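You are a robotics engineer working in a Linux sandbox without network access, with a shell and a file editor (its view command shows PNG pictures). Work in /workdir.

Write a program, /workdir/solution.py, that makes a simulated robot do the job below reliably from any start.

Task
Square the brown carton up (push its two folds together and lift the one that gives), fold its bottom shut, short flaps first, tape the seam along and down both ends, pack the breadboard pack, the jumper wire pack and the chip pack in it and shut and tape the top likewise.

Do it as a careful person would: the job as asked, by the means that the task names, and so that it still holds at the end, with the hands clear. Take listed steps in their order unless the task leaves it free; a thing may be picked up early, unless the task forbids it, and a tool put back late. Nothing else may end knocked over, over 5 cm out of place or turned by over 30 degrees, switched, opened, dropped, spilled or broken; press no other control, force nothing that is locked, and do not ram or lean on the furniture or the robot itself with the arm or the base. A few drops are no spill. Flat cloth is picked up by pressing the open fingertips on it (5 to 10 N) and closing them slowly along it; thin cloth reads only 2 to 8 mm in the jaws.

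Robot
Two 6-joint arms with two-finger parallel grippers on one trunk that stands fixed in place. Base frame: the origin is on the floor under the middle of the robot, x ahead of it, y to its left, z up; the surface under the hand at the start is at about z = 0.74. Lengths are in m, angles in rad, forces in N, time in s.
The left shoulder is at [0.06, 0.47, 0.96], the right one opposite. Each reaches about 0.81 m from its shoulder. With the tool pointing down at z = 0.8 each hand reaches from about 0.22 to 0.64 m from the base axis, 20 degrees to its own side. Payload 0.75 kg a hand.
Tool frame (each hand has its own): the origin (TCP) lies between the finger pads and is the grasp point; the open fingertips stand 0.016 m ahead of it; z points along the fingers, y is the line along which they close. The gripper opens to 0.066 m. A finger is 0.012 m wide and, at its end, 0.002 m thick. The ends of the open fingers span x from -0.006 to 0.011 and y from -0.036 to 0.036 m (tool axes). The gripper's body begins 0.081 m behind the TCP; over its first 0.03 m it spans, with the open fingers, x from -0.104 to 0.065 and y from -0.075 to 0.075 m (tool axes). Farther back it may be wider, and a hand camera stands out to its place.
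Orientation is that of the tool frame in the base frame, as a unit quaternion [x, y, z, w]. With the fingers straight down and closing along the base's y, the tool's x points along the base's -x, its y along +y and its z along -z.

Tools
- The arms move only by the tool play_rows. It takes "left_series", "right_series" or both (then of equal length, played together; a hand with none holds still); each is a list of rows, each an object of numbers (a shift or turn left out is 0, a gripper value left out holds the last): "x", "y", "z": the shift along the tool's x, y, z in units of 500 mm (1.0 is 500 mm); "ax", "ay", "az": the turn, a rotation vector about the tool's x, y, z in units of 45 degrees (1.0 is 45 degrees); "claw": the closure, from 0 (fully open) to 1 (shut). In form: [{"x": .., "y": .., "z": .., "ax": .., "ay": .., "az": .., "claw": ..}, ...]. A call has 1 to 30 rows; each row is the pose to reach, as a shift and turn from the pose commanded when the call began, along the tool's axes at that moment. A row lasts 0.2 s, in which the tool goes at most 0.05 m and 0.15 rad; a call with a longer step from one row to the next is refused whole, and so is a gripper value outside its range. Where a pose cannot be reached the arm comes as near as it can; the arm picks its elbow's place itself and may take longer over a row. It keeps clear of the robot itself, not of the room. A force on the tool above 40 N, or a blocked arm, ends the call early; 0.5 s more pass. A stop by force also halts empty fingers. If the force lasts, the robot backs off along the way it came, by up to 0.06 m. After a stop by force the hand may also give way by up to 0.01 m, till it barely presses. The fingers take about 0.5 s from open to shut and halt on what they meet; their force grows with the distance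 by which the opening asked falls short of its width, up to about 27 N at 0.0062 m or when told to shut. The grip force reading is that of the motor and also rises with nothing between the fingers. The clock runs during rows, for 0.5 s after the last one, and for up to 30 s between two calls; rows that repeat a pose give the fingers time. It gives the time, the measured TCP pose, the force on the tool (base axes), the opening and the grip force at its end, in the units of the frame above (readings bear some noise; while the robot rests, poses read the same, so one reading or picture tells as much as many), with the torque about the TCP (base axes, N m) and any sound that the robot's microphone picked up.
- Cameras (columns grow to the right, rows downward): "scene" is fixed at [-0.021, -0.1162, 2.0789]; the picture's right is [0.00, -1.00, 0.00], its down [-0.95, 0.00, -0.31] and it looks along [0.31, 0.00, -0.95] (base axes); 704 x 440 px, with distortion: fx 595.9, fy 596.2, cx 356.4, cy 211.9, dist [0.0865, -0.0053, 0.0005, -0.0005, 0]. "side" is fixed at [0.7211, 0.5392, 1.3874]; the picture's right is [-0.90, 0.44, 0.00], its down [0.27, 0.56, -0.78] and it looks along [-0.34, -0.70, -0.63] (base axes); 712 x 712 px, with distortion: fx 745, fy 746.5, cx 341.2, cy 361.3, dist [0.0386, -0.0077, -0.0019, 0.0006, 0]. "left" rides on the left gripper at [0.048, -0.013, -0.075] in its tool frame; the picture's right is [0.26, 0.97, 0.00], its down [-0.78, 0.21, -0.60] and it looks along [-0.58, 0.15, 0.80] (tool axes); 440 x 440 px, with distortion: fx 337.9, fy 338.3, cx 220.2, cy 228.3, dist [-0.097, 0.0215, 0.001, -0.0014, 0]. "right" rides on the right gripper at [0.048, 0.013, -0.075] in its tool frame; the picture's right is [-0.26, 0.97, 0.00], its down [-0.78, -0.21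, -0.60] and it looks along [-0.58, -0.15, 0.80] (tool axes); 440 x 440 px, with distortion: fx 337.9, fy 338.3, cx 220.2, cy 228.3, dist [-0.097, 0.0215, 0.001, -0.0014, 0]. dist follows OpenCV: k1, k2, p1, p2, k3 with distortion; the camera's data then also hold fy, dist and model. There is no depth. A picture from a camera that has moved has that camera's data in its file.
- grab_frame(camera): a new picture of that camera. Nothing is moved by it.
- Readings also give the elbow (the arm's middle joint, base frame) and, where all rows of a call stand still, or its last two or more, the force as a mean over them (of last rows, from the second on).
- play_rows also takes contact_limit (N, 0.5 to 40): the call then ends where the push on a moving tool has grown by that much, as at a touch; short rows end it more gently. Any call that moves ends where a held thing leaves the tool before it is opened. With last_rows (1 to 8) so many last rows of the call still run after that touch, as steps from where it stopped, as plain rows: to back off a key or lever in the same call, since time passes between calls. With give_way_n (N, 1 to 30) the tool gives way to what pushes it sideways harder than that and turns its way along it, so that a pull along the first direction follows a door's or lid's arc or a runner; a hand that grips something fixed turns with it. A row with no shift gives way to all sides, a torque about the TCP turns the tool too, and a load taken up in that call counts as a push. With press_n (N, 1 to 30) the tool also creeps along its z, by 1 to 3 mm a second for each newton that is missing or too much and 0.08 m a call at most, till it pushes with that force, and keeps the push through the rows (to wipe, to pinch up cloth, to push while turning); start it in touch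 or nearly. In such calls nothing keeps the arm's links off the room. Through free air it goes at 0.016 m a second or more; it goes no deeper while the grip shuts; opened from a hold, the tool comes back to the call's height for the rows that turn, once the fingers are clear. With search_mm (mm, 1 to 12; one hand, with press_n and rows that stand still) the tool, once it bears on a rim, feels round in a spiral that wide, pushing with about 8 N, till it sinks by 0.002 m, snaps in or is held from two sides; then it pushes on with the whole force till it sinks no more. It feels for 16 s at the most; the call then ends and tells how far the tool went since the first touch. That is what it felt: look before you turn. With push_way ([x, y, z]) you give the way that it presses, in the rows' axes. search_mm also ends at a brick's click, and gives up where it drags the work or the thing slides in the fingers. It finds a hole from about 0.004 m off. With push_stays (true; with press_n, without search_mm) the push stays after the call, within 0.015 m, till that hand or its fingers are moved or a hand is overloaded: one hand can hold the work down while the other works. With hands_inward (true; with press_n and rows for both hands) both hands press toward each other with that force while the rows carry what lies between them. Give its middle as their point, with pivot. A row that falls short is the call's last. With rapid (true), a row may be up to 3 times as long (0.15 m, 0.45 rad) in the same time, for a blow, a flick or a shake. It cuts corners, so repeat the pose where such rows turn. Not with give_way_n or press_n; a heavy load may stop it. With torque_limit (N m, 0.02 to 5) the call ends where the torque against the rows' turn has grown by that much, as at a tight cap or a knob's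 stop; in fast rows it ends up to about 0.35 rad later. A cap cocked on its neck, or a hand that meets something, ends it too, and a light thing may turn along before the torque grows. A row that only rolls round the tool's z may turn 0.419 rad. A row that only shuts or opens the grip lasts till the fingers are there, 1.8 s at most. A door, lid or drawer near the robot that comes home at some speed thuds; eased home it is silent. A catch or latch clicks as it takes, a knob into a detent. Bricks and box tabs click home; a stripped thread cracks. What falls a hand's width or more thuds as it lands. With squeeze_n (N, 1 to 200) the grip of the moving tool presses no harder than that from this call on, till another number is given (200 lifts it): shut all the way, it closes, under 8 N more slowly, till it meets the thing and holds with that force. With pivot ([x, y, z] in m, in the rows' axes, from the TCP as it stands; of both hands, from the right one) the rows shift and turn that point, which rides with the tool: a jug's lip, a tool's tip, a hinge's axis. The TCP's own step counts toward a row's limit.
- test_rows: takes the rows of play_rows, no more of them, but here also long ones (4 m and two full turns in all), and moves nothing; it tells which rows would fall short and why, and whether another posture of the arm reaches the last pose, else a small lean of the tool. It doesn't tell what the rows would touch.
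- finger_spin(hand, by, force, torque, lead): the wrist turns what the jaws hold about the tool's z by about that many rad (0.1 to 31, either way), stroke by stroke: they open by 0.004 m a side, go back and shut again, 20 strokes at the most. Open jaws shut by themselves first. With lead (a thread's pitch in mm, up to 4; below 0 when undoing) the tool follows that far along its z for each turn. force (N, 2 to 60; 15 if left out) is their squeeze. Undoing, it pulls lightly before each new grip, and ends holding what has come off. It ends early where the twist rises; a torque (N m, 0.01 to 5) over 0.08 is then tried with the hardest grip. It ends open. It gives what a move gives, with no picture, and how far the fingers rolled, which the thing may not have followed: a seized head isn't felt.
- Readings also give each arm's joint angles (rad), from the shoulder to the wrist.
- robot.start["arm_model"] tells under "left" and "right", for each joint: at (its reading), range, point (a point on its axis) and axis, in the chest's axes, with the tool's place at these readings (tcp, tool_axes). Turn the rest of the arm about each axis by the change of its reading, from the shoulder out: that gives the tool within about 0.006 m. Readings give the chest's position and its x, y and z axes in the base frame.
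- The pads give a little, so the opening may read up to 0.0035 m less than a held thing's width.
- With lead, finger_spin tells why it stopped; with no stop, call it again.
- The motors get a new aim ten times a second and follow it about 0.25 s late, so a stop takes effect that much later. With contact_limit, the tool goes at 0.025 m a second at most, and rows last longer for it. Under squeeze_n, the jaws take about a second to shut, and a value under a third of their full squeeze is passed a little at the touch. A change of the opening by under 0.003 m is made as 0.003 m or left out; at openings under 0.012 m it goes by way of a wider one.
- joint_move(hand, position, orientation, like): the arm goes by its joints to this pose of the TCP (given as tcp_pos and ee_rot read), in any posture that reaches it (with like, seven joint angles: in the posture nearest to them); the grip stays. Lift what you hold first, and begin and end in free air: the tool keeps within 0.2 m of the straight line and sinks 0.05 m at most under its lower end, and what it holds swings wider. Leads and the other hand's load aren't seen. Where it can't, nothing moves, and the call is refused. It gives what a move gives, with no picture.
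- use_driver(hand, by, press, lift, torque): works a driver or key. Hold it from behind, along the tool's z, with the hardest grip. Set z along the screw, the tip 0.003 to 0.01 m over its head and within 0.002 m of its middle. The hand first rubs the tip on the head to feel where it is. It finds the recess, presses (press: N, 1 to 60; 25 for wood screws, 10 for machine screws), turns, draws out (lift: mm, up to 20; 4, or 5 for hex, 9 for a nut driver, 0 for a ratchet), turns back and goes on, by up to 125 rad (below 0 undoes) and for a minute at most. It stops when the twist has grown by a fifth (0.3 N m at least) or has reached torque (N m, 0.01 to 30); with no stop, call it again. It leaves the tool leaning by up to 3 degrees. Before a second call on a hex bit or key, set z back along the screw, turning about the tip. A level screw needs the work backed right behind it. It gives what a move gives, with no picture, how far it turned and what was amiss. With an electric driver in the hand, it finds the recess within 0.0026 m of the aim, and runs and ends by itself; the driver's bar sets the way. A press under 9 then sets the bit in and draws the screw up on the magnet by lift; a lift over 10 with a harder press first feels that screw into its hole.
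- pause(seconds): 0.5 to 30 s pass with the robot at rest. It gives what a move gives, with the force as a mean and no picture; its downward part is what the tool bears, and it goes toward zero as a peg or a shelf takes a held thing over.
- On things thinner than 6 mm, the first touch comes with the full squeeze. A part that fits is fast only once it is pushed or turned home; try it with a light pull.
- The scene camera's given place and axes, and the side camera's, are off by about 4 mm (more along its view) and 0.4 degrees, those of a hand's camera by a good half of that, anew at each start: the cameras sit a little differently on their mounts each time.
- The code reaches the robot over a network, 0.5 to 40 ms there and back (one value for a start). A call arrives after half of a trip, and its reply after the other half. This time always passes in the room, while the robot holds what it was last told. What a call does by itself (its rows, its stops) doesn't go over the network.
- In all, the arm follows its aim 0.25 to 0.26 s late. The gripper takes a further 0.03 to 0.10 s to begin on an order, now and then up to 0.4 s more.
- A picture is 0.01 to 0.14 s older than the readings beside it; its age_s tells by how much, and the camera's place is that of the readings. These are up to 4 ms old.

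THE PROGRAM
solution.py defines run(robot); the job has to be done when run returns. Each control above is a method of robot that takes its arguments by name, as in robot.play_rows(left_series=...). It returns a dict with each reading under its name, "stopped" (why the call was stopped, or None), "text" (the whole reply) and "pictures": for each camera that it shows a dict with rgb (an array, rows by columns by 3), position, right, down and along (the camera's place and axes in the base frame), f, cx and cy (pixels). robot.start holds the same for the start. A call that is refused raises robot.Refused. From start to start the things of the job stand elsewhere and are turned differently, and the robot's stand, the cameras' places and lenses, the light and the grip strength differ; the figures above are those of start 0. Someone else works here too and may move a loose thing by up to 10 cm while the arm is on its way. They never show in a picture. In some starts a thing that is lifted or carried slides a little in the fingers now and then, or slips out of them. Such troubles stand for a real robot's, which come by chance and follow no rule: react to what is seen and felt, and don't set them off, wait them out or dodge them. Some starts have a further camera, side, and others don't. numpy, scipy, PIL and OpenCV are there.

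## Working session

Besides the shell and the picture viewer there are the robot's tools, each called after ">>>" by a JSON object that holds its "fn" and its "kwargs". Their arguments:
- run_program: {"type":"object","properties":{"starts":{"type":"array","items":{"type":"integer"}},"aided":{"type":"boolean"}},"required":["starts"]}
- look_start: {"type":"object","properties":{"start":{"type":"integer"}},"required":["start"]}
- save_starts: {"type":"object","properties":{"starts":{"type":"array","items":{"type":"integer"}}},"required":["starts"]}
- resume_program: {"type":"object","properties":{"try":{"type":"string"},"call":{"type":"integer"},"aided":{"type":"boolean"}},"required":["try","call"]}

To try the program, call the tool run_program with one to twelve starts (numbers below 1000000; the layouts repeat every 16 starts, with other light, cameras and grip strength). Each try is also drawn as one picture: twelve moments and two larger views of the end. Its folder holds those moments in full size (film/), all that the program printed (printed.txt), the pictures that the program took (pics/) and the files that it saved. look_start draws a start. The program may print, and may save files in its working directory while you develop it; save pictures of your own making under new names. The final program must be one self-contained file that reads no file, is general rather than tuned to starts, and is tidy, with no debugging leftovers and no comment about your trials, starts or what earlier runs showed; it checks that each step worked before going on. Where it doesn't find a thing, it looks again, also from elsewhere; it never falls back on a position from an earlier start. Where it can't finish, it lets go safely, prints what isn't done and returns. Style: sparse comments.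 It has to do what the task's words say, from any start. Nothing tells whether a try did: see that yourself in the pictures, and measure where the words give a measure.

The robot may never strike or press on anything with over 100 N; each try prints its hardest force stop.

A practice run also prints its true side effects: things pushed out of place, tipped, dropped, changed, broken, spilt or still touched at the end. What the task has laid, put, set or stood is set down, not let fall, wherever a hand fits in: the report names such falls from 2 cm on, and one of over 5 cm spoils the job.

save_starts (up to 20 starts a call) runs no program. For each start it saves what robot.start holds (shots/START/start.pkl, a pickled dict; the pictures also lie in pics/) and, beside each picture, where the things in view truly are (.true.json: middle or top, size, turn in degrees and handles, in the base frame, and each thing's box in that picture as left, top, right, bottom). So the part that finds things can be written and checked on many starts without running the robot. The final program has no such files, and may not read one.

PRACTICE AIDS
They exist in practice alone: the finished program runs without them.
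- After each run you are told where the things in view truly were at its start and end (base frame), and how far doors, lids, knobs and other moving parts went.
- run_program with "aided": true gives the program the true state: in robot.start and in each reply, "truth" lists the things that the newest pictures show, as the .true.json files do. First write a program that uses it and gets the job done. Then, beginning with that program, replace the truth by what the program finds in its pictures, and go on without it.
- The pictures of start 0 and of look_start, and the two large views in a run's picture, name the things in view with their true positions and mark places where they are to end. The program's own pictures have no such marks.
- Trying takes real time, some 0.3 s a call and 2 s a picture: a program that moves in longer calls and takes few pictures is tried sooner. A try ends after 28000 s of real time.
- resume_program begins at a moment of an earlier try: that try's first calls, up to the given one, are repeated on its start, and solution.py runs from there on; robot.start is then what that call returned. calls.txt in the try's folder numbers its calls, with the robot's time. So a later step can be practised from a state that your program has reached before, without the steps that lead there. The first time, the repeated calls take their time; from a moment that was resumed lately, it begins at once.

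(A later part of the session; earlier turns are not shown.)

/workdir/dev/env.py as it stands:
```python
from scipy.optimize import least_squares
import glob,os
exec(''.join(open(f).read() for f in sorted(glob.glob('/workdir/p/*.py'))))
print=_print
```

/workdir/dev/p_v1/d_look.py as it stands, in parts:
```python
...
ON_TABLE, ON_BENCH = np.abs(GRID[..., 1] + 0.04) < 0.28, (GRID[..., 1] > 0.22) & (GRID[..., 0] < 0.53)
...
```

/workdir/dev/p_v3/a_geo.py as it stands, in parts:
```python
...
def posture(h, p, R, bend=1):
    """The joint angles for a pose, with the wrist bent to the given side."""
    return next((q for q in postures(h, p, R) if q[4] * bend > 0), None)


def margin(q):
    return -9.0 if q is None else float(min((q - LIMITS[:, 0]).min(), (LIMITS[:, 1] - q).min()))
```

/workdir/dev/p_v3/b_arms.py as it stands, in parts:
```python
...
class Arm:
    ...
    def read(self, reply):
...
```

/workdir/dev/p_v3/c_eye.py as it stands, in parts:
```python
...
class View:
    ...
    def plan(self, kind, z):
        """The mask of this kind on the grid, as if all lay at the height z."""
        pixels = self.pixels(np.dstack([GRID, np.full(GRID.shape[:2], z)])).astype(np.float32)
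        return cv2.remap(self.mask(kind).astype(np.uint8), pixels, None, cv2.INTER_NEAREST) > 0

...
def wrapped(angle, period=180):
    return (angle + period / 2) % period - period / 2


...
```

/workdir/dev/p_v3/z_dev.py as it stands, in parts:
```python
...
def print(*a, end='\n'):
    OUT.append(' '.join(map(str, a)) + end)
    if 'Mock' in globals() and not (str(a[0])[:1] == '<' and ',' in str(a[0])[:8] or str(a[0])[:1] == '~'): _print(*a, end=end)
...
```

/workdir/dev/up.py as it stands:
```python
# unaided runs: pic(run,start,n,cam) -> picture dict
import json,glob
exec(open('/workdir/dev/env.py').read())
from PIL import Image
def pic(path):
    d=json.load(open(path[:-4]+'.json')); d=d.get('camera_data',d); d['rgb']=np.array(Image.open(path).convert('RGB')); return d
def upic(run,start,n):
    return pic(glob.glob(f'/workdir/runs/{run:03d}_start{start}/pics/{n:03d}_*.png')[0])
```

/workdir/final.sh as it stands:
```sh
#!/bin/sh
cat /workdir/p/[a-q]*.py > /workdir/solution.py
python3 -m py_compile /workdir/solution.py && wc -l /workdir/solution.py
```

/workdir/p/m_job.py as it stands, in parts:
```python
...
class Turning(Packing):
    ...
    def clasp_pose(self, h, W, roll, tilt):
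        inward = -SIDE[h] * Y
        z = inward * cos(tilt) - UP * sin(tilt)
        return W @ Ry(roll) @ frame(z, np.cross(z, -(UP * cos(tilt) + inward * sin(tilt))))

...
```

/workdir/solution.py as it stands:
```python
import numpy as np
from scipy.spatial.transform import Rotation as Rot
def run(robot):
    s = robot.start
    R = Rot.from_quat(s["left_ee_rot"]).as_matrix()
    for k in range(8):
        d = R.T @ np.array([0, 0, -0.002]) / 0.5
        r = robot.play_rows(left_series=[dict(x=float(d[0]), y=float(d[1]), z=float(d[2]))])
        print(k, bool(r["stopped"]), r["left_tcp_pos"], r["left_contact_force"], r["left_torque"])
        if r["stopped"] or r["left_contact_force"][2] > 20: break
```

View /workdir/v/m.png

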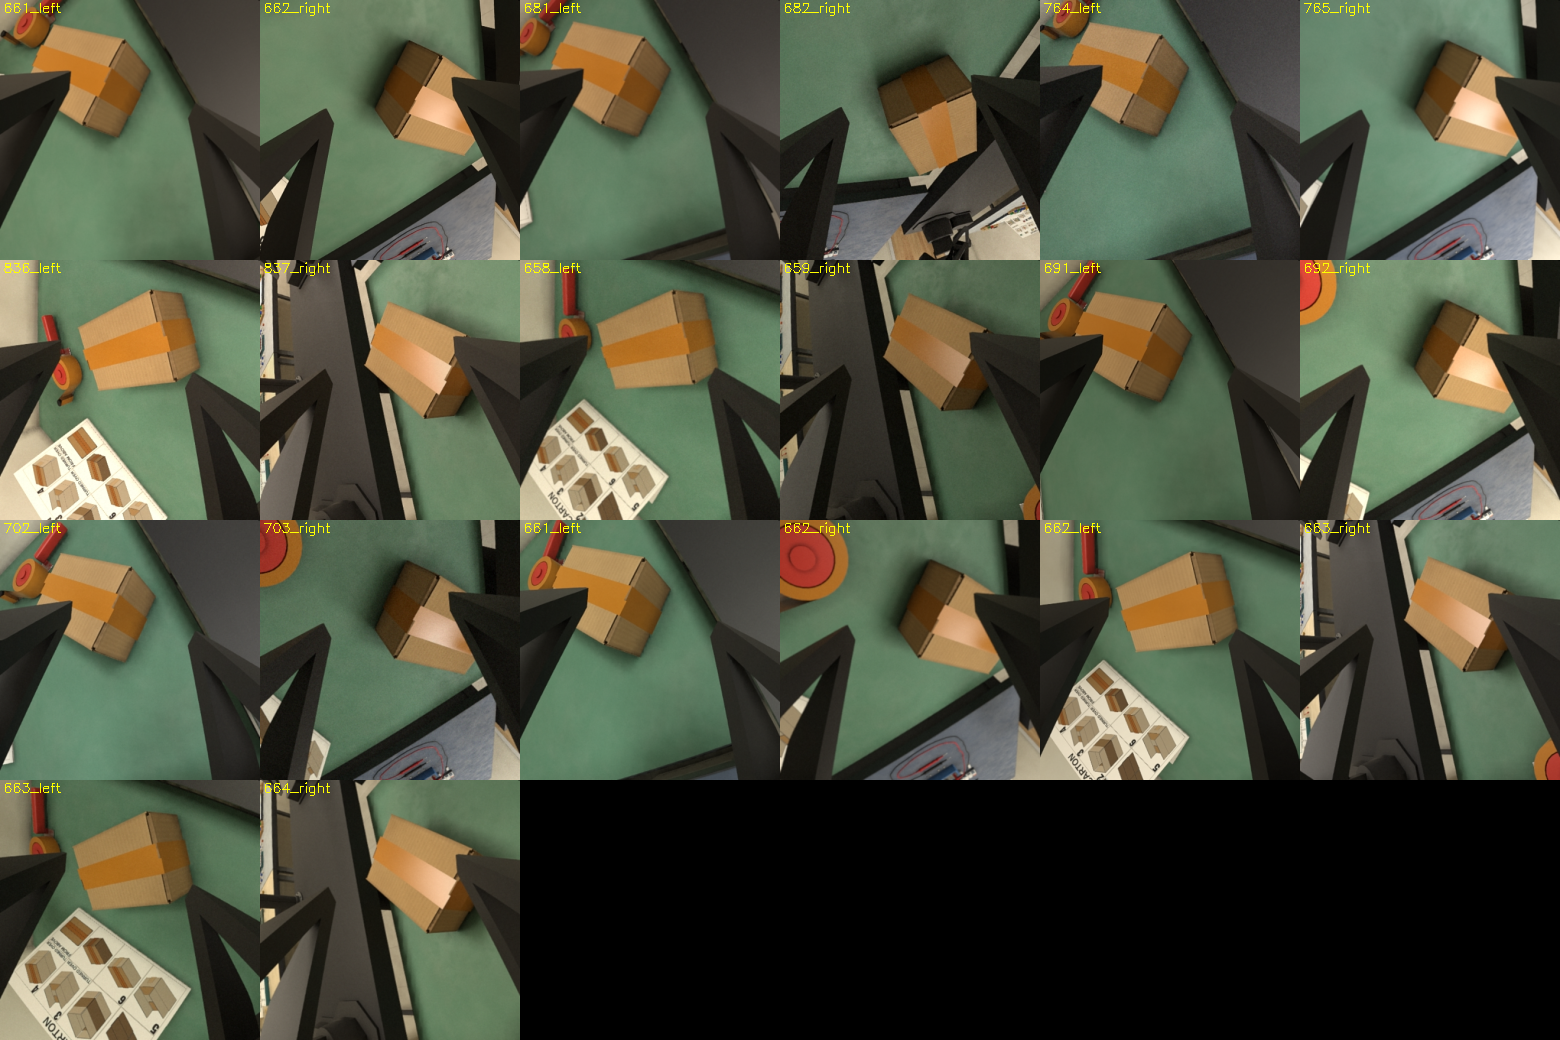

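```bash
cd /workdir && grep -n "def spot_card" -A22 p/d_look.py; grep -n "def unmoved" -A12 p/d_look.py p/*.py | head -16; cat > /tmp/h.py <<'EOF'
exec(open('/workdir/dev/up.py').read())
import sys
for d in sorted(glob.glob('/workdir/runs/107_*')+glob.glob('/workdir/runs/101_*')):
    pics=sorted(f for f in glob.glob(d+'/pics/*.png') if '000_' not in f); out=[]
    cast=View(pic(d+'/pics/000_scene.png')).cast
    for f in pics:
        n=int(f.split('/')[-1][:3])
        if 'scene' in f and 300<n<560 and glob.glob(d+f'/pics/{n+2:03d}_left.png'):
            v=View(pic(f),cast); m=v.plan('roll',0.913)&ON_TABLE&(GRID[...,1]>-0.3)&(GRID[...,0]<0.52)
            if m.sum()>1500:
                lab,k=ndimage.label(m); P=GRID[lab==np.argmax(np.bincount(lab.ravel())[1:])+1]; c=P.mean(0); w=np.linalg.svd(P-c,full_matrices=False)[2][0]
                out.append(f'{n}:{c[0]*1e3:.0f},{c[1]*1e3:.0f},{wrapped(math.degrees(math.atan2(w[1],w[0]))-90):.0f}')
    print(d[-11:],*out)
EOF
python3 /tmp/h.py
```

```text
110:    def spot_card(view):
111-        """The carton's rough place and turn, whichever way it stands."""
112-        for points in blobs(view.plan("card", 0.83) | view.plan("roll", 0.83), 3)[:1]:
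113-            if len(points) > 3000:
114-                middle, _, angle = rectangle(points)
115-                return middle, wrapped(angle - 15, 90) + 15
116-
117-    @staticmethod
118-    def spot_flat(view):
119-        for points in blobs(view.plan("card", TABLE + 0.01), 2)[:1]:
120-            middle, sides, angle = rectangle(points)
121-            if np.abs(sides - (0.34, 0.24)).max() < 0.05:
122-                yaw = wrapped(angle - 90)
123-                return fitted([view], lying, (*middle + Rz(yaw)[:2, 1] * SHORT / 2, yaw), (0.02, 0.02, 5))[0]
124-
125-    @staticmethod
126-    def spot_gun(view):
127-        best, found, red = 0.7, None, GRID[view.plan("red", TABLE + 0.04)]
128-        roll = view.plan("roll", TABLE + 0.05) & (GRID[..., 0] < 0.68)
129-        for tilt, points in ((tilt, points) for tilt in Gun.HEIGHT_AND_PITCH for points in blobs(roll, 16 if tilt else 2)[:3]):
130-            if len(points) > (200 if tilt else 700):
131-                core = points[np.linalg.norm(points - np.median(points, 0), axis=1) < 0.07]
132-                (x, y), _ = cv2.minEnclosingCircle(core.astype(np.float32))
p/d_look.py:86:    def unmoved(self, carton):
p/d_look.py-87-        """A last look before the hands touch the carton."""
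p/d_look.py-88-        view = self.look()
p/d_look.py-89-        gaps = np.abs(misfit([view], sightings([view], carton.model(), 0.11), carton.model()))
p/d_look.py-90-        if (gaps > 4).sum() > 30 + 0.25 * len(gaps):
p/d_look.py-91-            raise Trouble("the carton has been moved")
p/d_look.py-92-
p/d_look.py-93-    def search(self, what, spot, hands=HANDS):
p/d_look.py-94-        """spot(view) finds the thing or gives None. Looks from above first, then with the hands."""
p/d_look.py-95-        found = spot(self.look())
p/d_look.py-96-        for h in hands:
p/d_look.py-97-            if found is not None:
p/d_look.py-98-                break
--
p/d_look.py:86:    def unmoved(self, carton):
p/d_look.py-87-        """A last look before the hands touch the carton."""
101_start64 363:339,-142,37 388:335,-83,1
101_start70 404:351,-135,35 429:359,-78,2
101_start72 522:345,-139,36 527:345,-139,36
101_start73 351:337,-130,39 376:334,-74,3
101_start74 363:344,-135,38 388:317,-82,5
101_start75 354:351,-134,38 379:351,-77,2
101_start76 359:343,-140,38 384:331,-84,3
101_start77
101_start78 354:346,-135,36 379:327,-78,3
101_start79
107_start80 358:351,-135,37 383:325,-76,4
107_start81 380:350,-141,36 405:333,-80,4
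107_start82 351:335,-142,38 379:303,-83,5 402:303,-83,4 425:303,-83,4 448:303,-83,5
107_start83 541:356,-143,38
107_start84 355:349,-138,39 380:329,-75,3
107_start85 386:354,-139,37 411:347,-81,2
107_start86 399:345,-139,37 424:357,-83,3
107_start87 354:355,-142,37 382:368,-89,2
107_start88 364:353,-150,36 389:340,-84,2
107_start89 358:345,-132,39 383:360,-79,3
```

```bash
cd /workdir && python3 - <<'EOF'
exec(open('/workdir/dev/env.py').read())
for x in (0.28,0.31,0.345,0.38):
  for yaw in (-7,0,7):
    box=Box('bottom',x,-0.08,yaw); c=box.at(0,0,-0.034); out=[]
    for h in HANDS:
        R=Job.clasp_pose(None,h,box.W,195,-24); ms=[];lo=[]
        for d,z in ((0.06,0.12),(0.03,0),(0,0),(0,0.02)):
            p=c+SIDE[h]*box.u*(ENDS+d)+UP*z-R[:,2]*0.014; q=posture(h,p,R); ms.append((margin(q),q[2],q[4])); lo.append((p+HAND_POINTS@R.T)[:,2].min())
        out.append(f"{h} margin/q3/q5 {np.round(np.min(ms,0),2)} low {min(lo):.3f}")
    print(x,yaw,*out)
EOF
./final.sh && rm -rf dev/p_v4 && cp -r p dev/p_v4 && cp solution.py dev/solution_v4.py
```

```text
0.28 -7 left margin/q3/q5 [0.74 1.99 0.94] low 0.820 right margin/q3/q5 [0.47 2.54 1.03] low 0.820
0.28 0 left margin/q3/q5 [0.8  2.11 0.84] low 0.820 right margin/q3/q5 [0.61 2.4  1.1 ] low 0.820
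0.28 7 left margin/q3/q5 [0.79 2.21 0.72] low 0.820 right margin/q3/q5 [0.76 2.25 1.17] low 0.820
0.31 -7 left margin/q3/q5 [0.69 1.89 0.97] low 0.820 right margin/q3/q5 [0.58 2.45 1.04] low 0.820
0.31 0 left margin/q3/q5 [0.75 2.02 0.86] low 0.820 right margin/q3/q5 [0.72 2.3  1.12] low 0.820
0.31 7 left margin/q3/q5 [0.81 2.13 0.76] low 0.820 right margin/q3/q5 [0.76 2.14 1.2 ] low 0.820
0.345 -7 left margin/q3/q5 [0.63 1.77 1.01] low 0.820 right margin/q3/q5 [0.7  2.33 1.06] low 0.820
0.345 0 left margin/q3/q5 [0.7  1.91 0.89] low 0.820 right margin/q3/q5 [0.84 2.18 1.14] low 0.820
0.345 7 left margin/q3/q5 [0.76 2.03 0.79] low 0.820 right margin/q3/q5 [0.73 2.01 1.23] low 0.820
0.38 -7 left margin/q3/q5 [0.56 1.63 1.05] low 0.820 right margin/q3/q5 [0.83 2.21 1.08] low 0.820
0.38 0 left margin/q3/q5 [0.64 1.78 0.93] low 0.820 right margin/q3/q5 [0.79 2.05 1.16] low 0.820
0.38 7 left margin/q3/q5 [0.7  1.92 0.81] low 0.820 right margin/q3/q5 [0.71 1.87 1.26] low 0.820
1892 /workdir/solution.py
```

>>> {"fn": "run_program", "kwargs": {"starts": [90,91,92,93,94,95,96,97,98,99,100,103]}}

```text
start 90: the program ran to its end; ended at 888 s after 641 calls; force stops 6, the hardest at 50 N; side effects: none; picture: runs/112_start90/film.png
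truly, at the start (base frame, m): brown carton middle [0.346, -0.127, 0.742], turned -67.0 degrees; breadboard pack middle [0.536, 0.042, 0.75], turned -59.0 degrees; brown carton inside top [0.305, -0.145, 0.813], turned -67.0 degrees; jumper wire pack middle [0.419, 0.071, 0.753], turned 63.0 degrees; chip pack middle [0.269, 0.081, 0.752], turned 109.0 degrees; brown carton left top flap middle [0.41, -0.067, 0.748], turned to 0.0 degrees (shut 90.0, open 0.0); brown carton left wall middle [0.334, -0.099, 0.748], turned to 2.0 degrees (shut 90.0, open 0.0); brown carton left bottom flap middle [0.259, -0.132, 0.748], turned to 0.0 degrees (shut 90.0, open 0.0); brown carton front bottom flap middle [0.267, -0.161, 0.742], turned to 0.0 degrees (shut 90.0, open 0.0); brown carton front top flap middle [0.426, -0.093, 0.742], turned to 0.0 degrees (shut 90.0, open 0.0); brown carton back bottom flap middle [0.323, -0.29, 0.751], turned to 0.0 degrees (shut 90.0, open 0.0); brown carton back wall middle [0.402, -0.256, 0.751], turned to 178.0 degrees (shut 90.0, open 0.0); brown carton back top flap middle [0.481, -0.221, 0.751], turned to 0.0 degrees (shut 90.0, open 0.0); red meter lead middle [0.57, 0.408, 0.806]; red tape gun middle [0.468, -0.469, 0.769], turned 9.0 degrees; black meter lead middle [0.577, 0.406, 0.806]
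truly, at the end (base frame, m): brown carton middle [0.315, -0.017, 0.742], turned -92.0 degrees; breadboard pack middle [0.372, 0.562, 0.81], turned 0.0 degrees; brown carton inside top [0.271, -0.016, 0.813], turned -92.0 degrees; jumper wire pack middle [0.372, 0.475, 0.813], turned 0.0 degrees; chip pack middle [0.374, 0.389, 0.812], turned -179.0 degrees; brown carton left wall middle [0.319, 0.081, 0.814], turned to 87.2 degrees (shut 90.0, open 0.0); brown carton left bottom flap middle [0.271, 0.047, 0.812], turned to 89.7 degrees (shut 90.0, open 0.0); brown carton back wall middle [0.315, -0.024, 0.885], turned to 92.8 degrees (shut 90.0, open 0.0); brown carton left top flap middle [0.402, 0.079, 0.814], turned to -1.4 degrees (shut 90.0, open 0.0); brown carton back bottom flap middle [0.264, -0.022, 0.85], turned to 89.8 degrees (shut 90.0, open 0.0); brown carton back top flap middle [0.401, -0.027, 0.884], turned to 1.6 degrees (shut 90.0, open 0.0); red tape gun middle [0.471, -0.469, 0.769], turned 8.0 degrees; brown carton front bottom flap middle [0.265, -0.015, 0.777], turned to 90.0 degrees (shut 90.0, open 0.0); brown carton right wall middle [0.311, -0.122, 0.814], turned to 87.2 degrees (shut 90.0, open 0.0); brown carton right top flap middle [0.394, -0.125, 0.813], turned to 1.5 degrees (shut 90.0, open 0.0); red meter lead middle [0.57, 0.408, 0.806]
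truly, parts that move: brown carton left top flap turns from 90 (shut) to 0 (open) degrees: 0 at the start, -1.4 to 1.5 on the way, -1.4 at the end; brown carton left wall turns from 90 (shut) to 0 (open) degrees: 2 at the start, 2 to 135 on the way, 87.2 at the end; brown carton left bottom flap turns from 90 (shut) to 0 (open) degrees: 0 at the start, 0 to 130.5 on the way, 89.7 at the end; brown carton front bottom flap turns from 90 (shut) to 0 (open) degrees: 0 at the start, -0.8 to 90.4 on the way, 90 at the end; brown carton front top flap turns from 90 (shut) to 0 (open) degrees: 0 at the start, -5.2 to 6.8 on the way, 1 at the end; brown carton back bottom flap turns from 90 (shut) to 0 (open) degrees: 0 at the start, 0 to 90.3 on the way, 89.8 at the end; brown carton back wall turns from 90 (shut) to 0 (open) degrees: 178 at the start, 45 to 178 on the way, 92.8 at the end; brown carton back top flap turns from 90 (shut) to 0 (open) degrees: 0 at the start, -0.7 to 11.4 on the way, 1.6 at the end
Trying again: a move was stopped: stopped in row 3 (left hand): the force on the tool passed its limit at 48 N (the readings are from after the stop); the commanded pose is now the measured one.
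Trying again: a move was stopped: stopped in row 3 (left hand): the force on the tool passed its limit at 44 N (the readings are from after the stop); the commanded pose is now the measured one.
Trying again: a move was stopped: stopped in row 3 (left hand): the force on the tool passed its limit at 48 N (the readings are from after the stop); the commanded pose is now the measured one.
Trying again: a move was stopped: stopped in row 3 (left hand): the force on the tool passed its limit at 50 N (the readings are from after the stop); the commanded pose is now the measured one.
Trying again: a move was stopped: stopped in row 4 (left hand): the force on the tool passed its limit at 48 N (the readings are from after the stop); the commanded pose is now the measured one.
Trying again: a move was stopped: stopped in row 4 (left hand): the force on the tool passed its limit at 44 N (the readings are from after the stop); the commanded pose is now the measured one.
Stopped: the breadboard pack is not in the carton. Not done: pack the three packs, fold the short top flaps, shut and tape the top.

start 91: the program ran to its end; ended at 885 s after 645 calls; force stops 1, the hardest at 44 N; side effects: none; picture: runs/112_start91/film.png
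truly, at the start (base frame, m): brown carton middle [0.411, -0.099, 0.742], turned -104.0 degrees; breadboard pack middle [0.571, 0.13, 0.75], turned 115.0 degrees; brown carton inside top [0.368, -0.089, 0.813], turned -104.0 degrees; jumper wire pack middle [0.364, 0.147, 0.753], turned -15.0 degrees; chip pack middle [0.248, 0.061, 0.752], turned 123.0 degrees; brown carton front bottom flap middle [0.327, -0.079, 0.742], turned to 0.0 degrees (shut 90.0, open 0.0); brown carton left bottom flap middle [0.338, -0.05, 0.748], turned to 0.0 degrees (shut 90.0, open 0.0); brown carton back bottom flap middle [0.294, -0.215, 0.751], turned to 0.0 degrees (shut 90.0, open 0.0); brown carton left wall middle [0.418, -0.07, 0.748], turned to 2.0 degrees (shut 90.0, open 0.0); brown carton back wall middle [0.378, -0.235, 0.751], turned to 178.0 degrees (shut 90.0, open 0.0); brown carton left top flap middle [0.498, -0.089, 0.748], turned to 0.0 degrees (shut 90.0, open 0.0); brown carton front top flap middle [0.495, -0.119, 0.742], turned to 0.0 degrees (shut 90.0, open 0.0); brown carton back top flap middle [0.462, -0.255, 0.751], turned to 0.0 degrees (shut 90.0, open 0.0); red tape gun middle [0.362, -0.434, 0.769], turned 8.0 degrees; red meter lead middle [0.57, 0.408, 0.806]; black meter lead middle [0.577, 0.406, 0.806]
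truly, at the end (base frame, m): brown carton middle [0.478, -0.158, 0.792], turned -91.0 degrees; breadboard pack middle [0.426, -0.156, 0.754], turned -179.0 degrees; brown carton inside top [0.406, -0.157, 0.748], turned -91.0 degrees; jumper wire pack middle [0.415, -0.097, 0.769], turned 1.0 degrees; chip pack middle [0.415, -0.071, 0.769], turned -179.0 degrees; brown carton right top flap middle [0.405, -0.26, 0.875], turned to 1.0 degrees (shut 90.0, open 0.0); red tape gun middle [0.366, -0.434, 0.769], turned 8.0 degrees; brown carton back top flap middle [0.339, -0.16, 0.879], turned to 6.9 degrees (shut 90.0, open 0.0); brown carton right wall middle [0.404, -0.261, 0.793], turned to 88.3 degrees (shut 90.0, open 0.0); brown carton back wall middle [0.334, -0.16, 0.793], turned to 91.7 degrees (shut 90.0, open 0.0); brown carton left top flap middle [0.408, -0.058, 0.875], turned to 1.2 degrees (shut 90.0, open 0.0); brown carton front top flap middle [0.479, -0.158, 0.879], turned to -0.9 degrees (shut 90.0, open 0.0); brown carton right bottom flap middle [0.404, -0.225, 0.746], turned to 89.7 degrees (shut 90.0, open 0.0); red meter lead middle [0.57, 0.408, 0.806]; black meter lead middle [0.577, 0.406, 0.806]; brown carton back bottom flap middle [0.369, -0.16, 0.742], turned to 89.7 degrees (shut 90.0, open 0.0)
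truly, parts that move: brown carton front bottom flap turns from 90 (shut) to 0 (open) degrees: 0 at the start, -0.7 to 90.3 on the way, 89.9 at the end; brown carton left bottom flap turns from 90 (shut) to 0 (open) degrees: 0 at the start, 0 to 130 on the way, 89.7 at the end; brown carton back bottom flap turns from 90 (shut) to 0 (open) degrees: 0 at the start, -0.5 to 90.3 on the way, 89.7 at the end; brown carton left wall turns from 90 (shut) to 0 (open) degrees: 2 at the start, 2 to 135 on the way, 88.3 at the end; brown carton back wall turns from 90 (shut) to 0 (open) degrees: 178 at the start, 45 to 178 on the way, 91.7 at the end; brown carton left top flap turns from 90 (shut) to 0 (open) degrees: 0 at the start, 0 to 2.7 on the way, 1.2 at the end; brown carton front top flap turns from 90 (shut) to 0 (open) degrees: 0 at the start, -12.9 to 6 on the way, -0.9 at the end; brown carton back top flap turns from 90 (shut) to 0 (open) degrees: 0 at the start, -0.7 to 19.5 on the way, 6.9 at the end
Trying again: the fingers came down on the jumper wire pack.
Trying again: a move was stopped: stopped in row 6 (left hand): the force on the tool passed its limit at 44 N (the readings are from after the stop); the commanded pose is now the measured one.
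Trying again: the short flaps are jammed.
Trying again: the short flaps are jammed.
Trying again: the short flaps are jammed.
Trying again: the carton does not stand as it should.
Stopped: the carton does not stand as it should. Not done: fold the short top flaps, shut and tape the top.

start 92: the program ran to its end; ended at 1000 s after 697 calls; force stops 6, the hardest at 45 N; side effects: none; picture: runs/112_start92/film.png
truly, at the start (base frame, m): brown carton middle [0.354, -0.138, 0.742], turned -73.0 degrees; breadboard pack middle [0.636, 0.068, 0.75], turned -28.0 degrees; brown carton inside top [0.311, -0.151, 0.813], turned -73.0 degrees; jumper wire pack middle [0.412, 0.163, 0.753], turned 135.0 degrees; chip pack middle [0.386, 0.024, 0.752], turned -170.0 degrees; brown carton left top flap middle [0.424, -0.086, 0.748], turned to 0.0 degrees (shut 90.0, open 0.0); brown carton left wall middle [0.345, -0.109, 0.748], turned to 2.0 degrees (shut 90.0, open 0.0); brown carton front top flap middle [0.436, -0.113, 0.742], turned to 0.0 degrees (shut 90.0, open 0.0); brown carton left bottom flap middle [0.266, -0.133, 0.748], turned to 0.0 degrees (shut 90.0, open 0.0); brown carton back wall middle [0.394, -0.272, 0.751], turned to 178.0 degrees (shut 90.0, open 0.0); brown carton back bottom flap middle [0.311, -0.297, 0.751], turned to 0.0 degrees (shut 90.0, open 0.0); brown carton front bottom flap middle [0.271, -0.163, 0.742], turned to 0.0 degrees (shut 90.0, open 0.0); brown carton back top flap middle [0.476, -0.248, 0.751], turned to 0.0 degrees (shut 90.0, open 0.0); red tape gun middle [0.493, -0.441, 0.769], turned 13.0 degrees
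truly, at the end (base frame, m): brown carton middle [0.424, -0.06, 0.885], turned -96.0 degrees; breadboard pack middle [0.375, 0.563, 0.81], turned 1.0 degrees; brown carton inside top [0.469, -0.064, 0.814], turned -96.0 degrees; jumper wire pack middle [0.375, 0.477, 0.813], turned -180.0 degrees; chip pack middle [0.376, 0.39, 0.812], turned -180.0 degrees; brown carton left top flap middle [0.353, 0.047, 0.813], turned to 1.4 degrees (shut 90.0, open 0.0); brown carton front top flap middle [0.339, -0.05, 0.883], turned to 4.1 degrees (shut 90.0, open 0.0); brown carton left wall middle [0.435, 0.039, 0.813], turned to 87.6 degrees (shut 90.0, open 0.0); brown carton right top flap middle [0.331, -0.154, 0.814], turned to 1.4 degrees (shut 90.0, open 0.0); red tape gun middle [0.493, -0.443, 0.769], turned 12.0 degrees; brown carton right wall middle [0.413, -0.164, 0.814], turned to 87.6 degrees (shut 90.0, open 0.0); brown carton left bottom flap middle [0.478, -0.002, 0.815], turned to 89.7 degrees (shut 90.0, open 0.0); red meter lead middle [0.57, 0.408, 0.806]; black meter lead middle [0.577, 0.406, 0.806]
truly, parts that move: brown carton left top flap turns from 90 (shut) to 0 (open) degrees: 0 at the start, 0 to 2.6 on the way, 1.4 at the end; brown carton left wall turns from 90 (shut) to 0 (open) degrees: 2 at the start, 2 to 135 on the way, 87.6 at the end; brown carton front top flap turns from 90 (shut) to 0 (open) degrees: 0 at the start, -4 to 11.8 on the way, 4.1 at the end; brown carton left bottom flap turns from 90 (shut) to 0 (open) degrees: 0 at the start, 0 to 136.1 on the way, 89.7 at the end; brown carton back wall turns from 90 (shut) to 0 (open) degrees: 178 at the start, 45 to 178 on the way, 92.4 at the end; brown carton back bottom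 flap turns from 90 (shut) to 0 (open) degrees: 0 at the start, -0.4 to 90.3 on the way, 89.6 at the end; brown carton front bottom flap turns from 90 (shut) to 0 (open) degrees: 0 at the start, -0.2 to 90.3 on the way, 89.9 at the end; brown carton back top flap turns from 90 (shut) to 0 (open) degrees: 0 at the start, -0.7 to 9.6 on the way, 1 at the end
Trying again: a move was stopped: stopped in row 7 (left hand): the held thing left the tool; the commanded pose is now the measured one.
Trying again: a move was stopped: stopped in row 2 (left hand): the force on the tool passed its limit at 45 N (the readings are from after the stop); the commanded pose is now the measured one.
Trying again: a move was stopped: stopped in row 3 (left hand): the force on the tool passed its limit at 44 N (the readings are from after the stop); the commanded pose is now the measured one.
Trying again: a move was stopped: stopped in row 3 (left hand): the force on the tool passed its limit at 44 N (the readings are from after the stop); the commanded pose is now the measured one.
Trying again: a move was stopped: stopped in row 3 (left hand): the force on the tool passed its limit at 43 N (the readings are from after the stop); the commanded pose is now the measured one.
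Trying again: a move was stopped: stopped in row 3 (left hand): the force on the tool passed its limit at 43 N (the readings are from after the stop); the commanded pose is now the measured one.
Trying again: a move was stopped: stopped in row 3 (left hand): the force on the tool passed its limit at 44 N (the readings are from after the stop); the commanded pose is now the measured one.
Stopped: the breadboard pack is not in the carton. Not done: pack the three packs, fold the short top flaps, shut and tape the top.

start 93: the program ran to its end; ended at 84 s after 56 calls; force stops 0; side effects: none; picture: runs/112_start93/film.png
truly, at the start (base frame, m): brown carton middle [0.432, -0.21, 0.742], turned -94.0 degrees; breadboard pack middle [0.604, 0.08, 0.75], turned 175.0 degrees; brown carton inside top [0.388, -0.207, 0.813], turned -94.0 degrees; jumper wire pack middle [0.517, -0.019, 0.753], turned 87.0 degrees; chip pack middle [0.371, 0.066, 0.752], turned 15.0 degrees; brown carton back wall middle [0.422, -0.349, 0.751], turned to 178.0 degrees (shut 90.0, open 0.0); brown carton back bottom flap middle [0.335, -0.343, 0.751], turned to 0.0 degrees (shut 90.0, open 0.0); brown carton front bottom flap middle [0.346, -0.203, 0.742], turned to 0.0 degrees (shut 90.0, open 0.0); brown carton left wall middle [0.435, -0.18, 0.748], turned to 2.0 degrees (shut 90.0, open 0.0); brown carton left bottom flap middle [0.353, -0.174, 0.748], turned to 0.0 degrees (shut 90.0, open 0.0); brown carton back top flap middle [0.508, -0.356, 0.751], turned to 0.0 degrees (shut 90.0, open 0.0); brown carton front top flap middle [0.518, -0.217, 0.742], turned to 0.0 degrees (shut 90.0, open 0.0); cement power resistor middle [0.54, 0.655, 0.804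], turned -93.0 degrees; brown carton left top flap middle [0.517, -0.186, 0.748], turned to 0.0 degrees (shut 90.0, open 0.0); calculator plus key middle [0.542, 0.74, 0.816], slid to -0.0 (shut 0.0, open 0.002); calculator equals key middle [0.542, 0.763, 0.816], slid to -0.0 (shut 0.0, open 0.002)
truly, at the end (base frame, m): brown carton middle [0.432, -0.21, 0.742], turned -94.0 degrees; breadboard pack middle [0.604, 0.08, 0.75], turned 175.0 degrees; brown carton inside top [0.388, -0.207, 0.813], turned -94.0 degrees; jumper wire pack middle [0.517, -0.019, 0.753], turned 87.0 degrees; chip pack middle [0.371, 0.066, 0.752], turned 15.0 degrees; brown carton back bottom flap middle [0.335, -0.343, 0.751], turned to 0.0 degrees (shut 90.0, open 0.0); red tape gun middle [0.424, -0.537, 0.769], turned 16.0 degrees; brown carton back wall middle [0.422, -0.349, 0.751], turned to 178.0 degrees (shut 90.0, open 0.0); brown carton front bottom flap middle [0.346, -0.203, 0.742], turned to 0.0 degrees (shut 90.0, open 0.0); brown carton back top flap middle [0.508, -0.356, 0.751], turned to 0.0 degrees (shut 90.0, open 0.0); brown carton left bottom flap middle [0.353, -0.174, 0.748], turned to 0.0 degrees (shut 90.0, open 0.0)
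truly, parts that move: brown carton back wall turns from 90 (shut) to 0 (open) degrees: 178 at the start, 178 to 178 on the way, 178 at the end; brown carton back bottom flap turns from 90 (shut) to 0 (open) degrees: 0 at the start, 0 to 0 on the way, 0 at the end; brown carton front bottom flap turns from 90 (shut) to 0 (open) degrees: 0 at the start, 0 to 0 on the way, 0 at the end; brown carton left wall turns from 90 (shut) to 0 (open) degrees: 2 at the start, 2 to 2 on the way, 2 at the end; brown carton left bottom flap turns from 90 (shut) to 0 (open) degrees: 0 at the start, 0 to 0 on the way, 0 at the end; brown carton back top flap turns from 90 (shut) to 0 (open) degrees: 0 at the start, 0 to 0 on the way, 0 at the end; brown carton front top flap turns from 90 (shut) to 0 (open) degrees: 0 at the start, 0 to 0 on the way, 0 at the end; brown carton left top flap turns from 90 (shut) to 0 (open) degrees: 0 at the start, 0 to 0 on the way, 0 at the end
Stopped: there is no room to set the packs aside. Not done: clear the table, square the carton up, stand it bottom up, fold the short bottom flaps, shut and tape the bottom, turn it over, pack the three packs, fold the short top flaps, shut and tape the top.

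start 94: the program ran to its end; ended at 1000 s after 725 calls; force stops 1, the hardest at 44 N; side effects: none; picture: runs/112_start94/film.png
truly, at the start (base frame, m): brown carton middle [0.485, -0.087, 0.742], turned -97.0 degrees; breadboard pack middle [0.413, 0.112, 0.75], turned 1.0 degrees; brown carton inside top [0.441, -0.081, 0.813], turned -97.0 degrees; jumper wire pack middle [0.533, 0.106, 0.753], turned -56.0 degrees; chip pack middle [0.315, 0.115, 0.752], turned 105.0 degrees; brown carton left bottom flap middle [0.407, -0.047, 0.748], turned to 0.0 degrees (shut 90.0, open 0.0); brown carton back bottom flap middle [0.382, -0.215, 0.751], turned to 0.0 degrees (shut 90.0, open 0.0); brown carton left wall middle [0.489, -0.057, 0.748], turned to 2.0 degrees (shut 90.0, open 0.0); brown carton front bottom flap middle [0.399, -0.076, 0.742], turned to 0.0 degrees (shut 90.0, open 0.0); brown carton back wall middle [0.468, -0.225, 0.751], turned to 178.0 degrees (shut 90.0, open 0.0); brown carton left top flap middle [0.571, -0.067, 0.748], turned to 0.0 degrees (shut 90.0, open 0.0); red meter lead middle [0.62, 0.408, 0.806]; black meter lead middle [0.627, 0.406, 0.806]; brown carton front top flap middle [0.571, -0.097, 0.742], turned to 0.0 degrees (shut 90.0, open 0.0); brown carton back top flap middle [0.554, -0.236, 0.751], turned to 0.0 degrees (shut 90.0, open 0.0); red meter probe middle [0.646, 0.41, 0.806], turned -90.0 degrees
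truly, at the end (base frame, m): brown carton middle [0.426, -0.068, 0.792], turned -93.0 degrees; breadboard pack middle [0.378, -0.065, 0.754], turned -1.0 degrees; brown carton inside top [0.355, -0.064, 0.748], turned -93.0 degrees; jumper wire pack middle [0.374, -0.002, 0.76], turned -12.0 degrees; chip pack middle [0.38, -0.011, 0.785], turned 177.0 degrees; brown carton left top flap middle [0.36, 0.035, 0.875], turned to 1.1 degrees (shut 90.0, open 0.0); brown carton right top flap middle [0.35, -0.167, 0.875], turned to 1.3 degrees (shut 90.0, open 0.0); red tape gun middle [0.448, -0.466, 0.769], turned -2.0 degrees; brown carton left wall middle [0.36, 0.036, 0.793], turned to 88.3 degrees (shut 90.0, open 0.0); brown carton back top flap middle [0.288, -0.064, 0.879], turned to 7.0 degrees (shut 90.0, open 0.0); brown carton right wall middle [0.349, -0.167, 0.793], turned to 88.3 degrees (shut 90.0, open 0.0); brown carton front top flap middle [0.427, -0.068, 0.879], turned to -0.4 degrees (shut 90.0, open 0.0); brown carton back wall middle [0.283, -0.064, 0.793], turned to 91.7 degrees (shut 90.0, open 0.0); brown carton left bottom flap middle [0.359, 0.0, 0.746], turned to 89.7 degrees (shut 90.0, open 0.0)
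truly, parts that move: brown carton left bottom flap turns from 90 (shut) to 0 (open) degrees: 0 at the start, 0 to 137.2 on the way, 89.7 at the end; brown carton back bottom flap turns from 90 (shut) to 0 (open) degrees: 0 at the start, -0.7 to 90.3 on the way, 89.7 at the end; brown carton left wall turns from 90 (shut) to 0 (open) degrees: 2 at the start, 2 to 135 on the way, 88.3 at the end; brown carton front bottom flap turns from 90 (shut) to 0 (open) degrees: 0 at the start, -0.6 to 90.4 on the way, 89.8 at the end; brown carton back wall turns from 90 (shut) to 0 (open) degrees: 178 at the start, 45 to 178 on the way, 91.7 at the end; brown carton left top flap turns from 90 (shut) to 0 (open) degrees: 0 at the start, -2.1 to 2.7 on the way, 1.1 at the end; brown carton front top flap turns from 90 (shut) to 0 (open) degrees: 0 at the start, -11.3 to 6.6 on the way, -0.4 at the end; brown carton back top flap turns from 90 (shut) to 0 (open) degrees: 0 at the start, -0.9 to 19.4 on the way, 7 at the end
Trying again: a move was stopped: stopped in row 7 (left hand): the held thing left the tool; the commanded pose is now the measured one.
Trying again: a move was stopped: stopped in row 30 (right hand): the held thing left the tool; the commanded pose is now the measured one.
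Trying again: a move was stopped: stopped in row 7 (left hand): the force on the tool passed its limit at 44 N (the readings are from after the stop); the commanded pose is now the measured one.
Trying again: the short flaps are jammed.
Trying again: the short flaps are jammed.
Trying again: the short flaps are jammed.
Trying again: the short flaps are jammed.
Stopped: the short flaps do not stay down. Not done: fold the short top flaps, shut and tape the top.

start 95: the program ran to its end; ended at 1012 s after 705 calls; force stops 7, the hardest at 50 N; side effects: none; picture: runs/112_start95/film.png
truly, at the start (base frame, m): brown carton middle [0.423, -0.164, 0.742], turned -86.0 degrees; breadboard pack middle [0.545, 0.014, 0.75], turned 44.0 degrees; brown carton inside top [0.378, -0.167, 0.813], turned -86.0 degrees; jumper wire pack middle [0.4, 0.04, 0.753], turned -4.0 degrees; chip pack middle [0.248, 0.077, 0.752], turned 141.0 degrees; brown carton back bottom flap middle [0.345, -0.309, 0.751], turned to 0.0 degrees (shut 90.0, open 0.0); brown carton back wall middle [0.432, -0.304, 0.751], turned to 178.0 degrees (shut 90.0, open 0.0); brown carton front bottom flap middle [0.337, -0.17, 0.742], turned to 0.0 degrees (shut 90.0, open 0.0); brown carton left bottom flap middle [0.339, -0.139, 0.748], turned to 0.0 degrees (shut 90.0, open 0.0); brown carton back top flap middle [0.518, -0.298, 0.751], turned to 0.0 degrees (shut 90.0, open 0.0); brown carton left wall middle [0.421, -0.134, 0.748], turned to 2.0 degrees (shut 90.0, open 0.0); brown carton front top flap middle [0.509, -0.159, 0.742], turned to 0.0 degrees (shut 90.0, open 0.0); brown carton left top flap middle [0.503, -0.129, 0.748], turned to 0.0 degrees (shut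 90.0, open 0.0); red tape gun middle [0.44, -0.52, 0.769], turned 25.0 degrees; red meter lead middle [0.57, 0.358, 0.806]; black meter lead middle [0.577, 0.356, 0.806]
truly, at the end (base frame, m): brown carton middle [0.425, -0.057, 0.885], turned -97.0 degrees; breadboard pack middle [0.378, 0.562, 0.81], turned 1.0 degrees; brown carton inside top [0.47, -0.063, 0.814], turned -97.0 degrees; jumper wire pack middle [0.376, 0.477, 0.813], turned 0.0 degrees; chip pack middle [0.379, 0.389, 0.812], turned 0.0 degrees; brown carton left top flap middle [0.356, 0.052, 0.813], turned to 1.1 degrees (shut 90.0, open 0.0); red tape gun middle [0.447, -0.519, 0.769], turned 25.0 degrees; brown carton front top flap middle [0.34, -0.046, 0.884], turned to 1.9 degrees (shut 90.0, open 0.0); brown carton left wall middle [0.438, 0.042, 0.813], turned to 88.6 degrees (shut 90.0, open 0.0); brown carton right top flap middle [0.331, -0.149, 0.814], turned to 1.2 degrees (shut 90.0, open 0.0); brown carton right wall middle [0.412, -0.16, 0.814], turned to 88.6 degrees (shut 90.0, open 0.0); red meter lead middle [0.57, 0.358, 0.806]; black meter lead middle [0.577, 0.356, 0.806]; brown carton left bottom flap middle [0.48, 0.001, 0.814], turned to 89.7 degrees (shut 90.0, open 0.0)
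truly, parts that move: brown carton back bottom flap turns from 90 (shut) to 0 (open) degrees: 0 at the start, -0.6 to 90.3 on the way, 89.6 at the end; brown carton back wall turns from 90 (shut) to 0 (open) degrees: 178 at the start, 45 to 178 on the way, 91.4 at the end; brown carton front bottom flap turns from 90 (shut) to 0 (open) degrees: 0 at the start, -1.2 to 90.4 on the way, 89.9 at the end; brown carton left bottom flap turns from 90 (shut) to 0 (open) degrees: 0 at the start, 0 to 132.7 on the way, 89.7 at the end; brown carton back top flap turns from 90 (shut) to 0 (open) degrees: 0 at the start, -0.5 to 7 on the way, 1.2 at the end; brown carton left wall turns from 90 (shut) to 0 (open) degrees: 2 at the start, 2 to 135 on the way, 88.6 at the end; brown carton front top flap turns from 90 (shut) to 0 (open) degrees: 0 at the start, -3.9 to 6.8 on the way, 1.9 at the end; brown carton left top flap turns from 90 (shut) to 0 (open) degrees: 0 at the start, 0 to 1.1 on the way, 1.1 at the end
Trying again: a move was stopped: stopped in row 7 (right hand): the force on the tool passed its limit at 40 N (the readings are from after the stop); the commanded pose is now the measured one.
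Trying again: a move was stopped: stopped in row 2 (left hand): the force on the tool passed its limit at 50 N (the readings are from after the stop); the commanded pose is now the measured one.
Trying again: a move was stopped: stopped in row 3 (left hand): the force on the tool passed its limit at 49 N (the readings are from after the stop); the commanded pose is now the measured one.
Trying again: a move was stopped: stopped in row 3 (left hand): the force on the tool passed its limit at 44 N (the readings are from after the stop); the commanded pose is now the measured one.
Trying again: a move was stopped: stopped in row 4 (left hand): the force on the tool passed its limit at 44 N (the readings are from after the stop); the commanded pose is now the measured one.
Trying again: a move was stopped: stopped in row 4 (left hand): the force on the tool passed its limit at 43 N (the readings are from after the stop); the commanded pose is now the measured one.
Trying again: a move was stopped: stopped in row 4 (left hand): the force on the tool passed its limit at 42 N (the readings are from after the stop); the commanded pose is now the measured one.
Trying again: the carton does not stand as it should.
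Stopped: the breadboard pack is not in the carton. Not done: pack the three packs, fold the short top flaps, shut and tape the top.

start 96: the program ran to its end; ended at 1115 s after 781 calls; force stops 6, the hardest at 47 N; side effects: none; picture: runs/112_start96/film.png
truly, at the start (base frame, m): brown carton middle [0.324, -0.124, 0.742], turned -102.0 degrees; breadboard pack middle [0.595, 0.119, 0.75], turned -38.0 degrees; brown carton inside top [0.28, -0.115, 0.813], turned -102.0 degrees; jumper wire pack middle [0.418, 0.076, 0.753], turned 91.0 degrees; chip pack middle [0.516, -0.049, 0.752], turned 68.0 degrees; brown carton back wall middle [0.295, -0.261, 0.751], turned to 178.0 degrees (shut 90.0, open 0.0); brown carton left wall middle [0.33, -0.094, 0.748], turned to 2.0 degrees (shut 90.0, open 0.0); brown carton left bottom flap middle [0.25, -0.077, 0.748], turned to 0.0 degrees (shut 90.0, open 0.0); brown carton back bottom flap middle [0.21, -0.243, 0.751], turned to 0.0 degrees (shut 90.0, open 0.0); brown carton front bottom flap middle [0.24, -0.106, 0.742], turned to 0.0 degrees (shut 90.0, open 0.0); brown carton left top flap middle [0.411, -0.112, 0.748], turned to 0.0 degrees (shut 90.0, open 0.0); brown carton back top flap middle [0.379, -0.279, 0.751], turned to 0.0 degrees (shut 90.0, open 0.0); brown carton front top flap middle [0.408, -0.142, 0.742], turned to 0.0 degrees (shut 90.0, open 0.0); red tape gun middle [0.428, -0.483, 0.769], turned 2.0 degrees
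truly, at the end (base frame, m): brown carton middle [0.329, -0.017, 0.742], turned -92.0 degrees; breadboard pack middle [0.374, 0.561, 0.81], turned 1.0 degrees; brown carton inside top [0.284, -0.016, 0.813], turned -92.0 degrees; jumper wire pack middle [0.372, 0.476, 0.813], turned -180.0 degrees; chip pack middle [0.374, 0.389, 0.812], turned 180.0 degrees; brown carton left wall middle [0.332, 0.083, 0.814], turned to 88.8 degrees (shut 90.0, open 0.0); brown carton left bottom flap middle [0.284, 0.049, 0.813], turned to 89.7 degrees (shut 90.0, open 0.0); brown carton back wall middle [0.329, -0.02, 0.885], turned to 91.2 degrees (shut 90.0, open 0.0); brown carton left top flap middle [0.414, 0.082, 0.814], turned to -1.2 degrees (shut 90.0, open 0.0); brown carton back bottom flap middle [0.278, -0.018, 0.85], turned to 89.6 degrees (shut 90.0, open 0.0); red tape gun middle [0.431, -0.486, 0.769], turned 0.0 degrees; brown carton back top flap middle [0.415, -0.022, 0.885], turned to 1.4 degrees (shut 90.0, open 0.0); brown carton front bottom flap middle [0.278, -0.016, 0.777], turned to 89.9 degrees (shut 90.0, open 0.0); brown carton right wall middle [0.326, -0.12, 0.814], turned to 88.8 degrees (shut 90.0, open 0.0); brown carton right bottom flap middle [0.28, -0.083, 0.814], turned to 89.7 degrees (shut 90.0, open 0.0); red meter lead middle [0.57, 0.408, 0.806]
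truly, parts that move: brown carton back wall turns from 90 (shut) to 0 (open) degrees: 178 at the start, 45 to 178 on the way, 91.2 at the end; brown carton left wall turns from 90 (shut) to 0 (open) degrees: 2 at the start, 2 to 135 on the way, 88.8 at the end; brown carton left bottom flap turns from 90 (shut) to 0 (open) degrees: 0 at the start, 0 to 133.4 on the way, 89.7 at the end; brown carton back bottom flap turns from 90 (shut) to 0 (open) degrees: 0 at the start, -0.4 to 90.4 on the way, 89.6 at the end; brown carton front bottom flap turns from 90 (shut) to 0 (open) degrees: 0 at the start, -0.8 to 90.4 on the way, 89.9 at the end; brown carton left top flap turns from 90 (shut) to 0 (open) degrees: 0 at the start, -1.4 to 0 on the way, -1.2 at the end; brown carton back top flap turns from 90 (shut) to 0 (open) degrees: 0 at the start, -1.1 to 13.4 on the way, 1.4 at the end; brown carton front top flap turns from 90 (shut) to 0 (open) degrees: 0 at the start, -4.5 to 9.4 on the way, 1.1 at the end
Trying again: the carton is not between the hands.
Trying again: a move was stopped: stopped in row 3 (left hand): the force on the tool passed its limit at 47 N (the readings are from after the stop); the commanded pose is now the measured one.
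Trying again: a move was stopped: stopped in row 3 (left hand): the force on the tool passed its limit at 45 N (the readings are from after the stop); the commanded pose is now the measured one.
Trying again: a move was stopped: stopped in row 3 (left hand): the force on the tool passed its limit at 47 N (the readings are from after the stop); the commanded pose is now the measured one.
Trying again: a move was stopped: stopped in row 3 (left hand): the force on the tool passed its limit at 43 N (the readings are from after the stop); the commanded pose is now the measured one.
Trying again: a move was stopped: stopped in row 3 (left hand): the force on the tool passed its limit at 46 N (the readings are from after the stop); the commanded pose is now the measured one.
Trying again: a move was stopped: stopped in row 3 (left hand): the force on the tool passed its limit at 44 N (the readings are from after the stop); the commanded pose is now the measured one.
Stopped: the breadboard pack is not in the carton. Not done: pack the three packs, fold the short top flaps, shut and tape the top.

start 97: the program ran to its end; ended at 1014 s after 708 calls; force stops 7, the hardest at 44 N; side effects: none; picture: runs/112_start97/film.png
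truly, at the start (base frame, m): brown carton middle [0.415, -0.155, 0.742], turned -73.0 degrees; breadboard pack middle [0.439, 0.085, 0.75], turned 136.0 degrees; brown carton inside top [0.373, -0.168, 0.813], turned -73.0 degrees; jumper wire pack middle [0.254, -0.019, 0.753], turned 93.0 degrees; chip pack middle [0.602, 0.032, 0.752], turned -34.0 degrees; brown carton back wall middle [0.457, -0.288, 0.751], turned to 178.0 degrees (shut 90.0, open 0.0); brown carton back bottom flap middle [0.374, -0.314, 0.751], turned to 0.0 degrees (shut 90.0, open 0.0); brown carton back top flap middle [0.539, -0.263, 0.751], turned to 0.0 degrees (shut 90.0, open 0.0); brown carton left wall middle [0.406, -0.126, 0.748], turned to 2.0 degrees (shut 90.0, open 0.0); brown carton left bottom flap middle [0.327, -0.15, 0.748], turned to 0.0 degrees (shut 90.0, open 0.0); red tape gun middle [0.521, -0.516, 0.769], turned 12.0 degrees; brown carton left top flap middle [0.485, -0.101, 0.748], turned to 0.0 degrees (shut 90.0, open 0.0); brown carton front bottom flap middle [0.333, -0.18, 0.742], turned to 0.0 degrees (shut 90.0, open 0.0); brown carton front top flap middle [0.498, -0.129, 0.742], turned to 0.0 degrees (shut 90.0, open 0.0); carton leaflet middle [0.803, -0.161, 0.873], turned -87.0 degrees; red meter lead middle [0.57, 0.358, 0.806]
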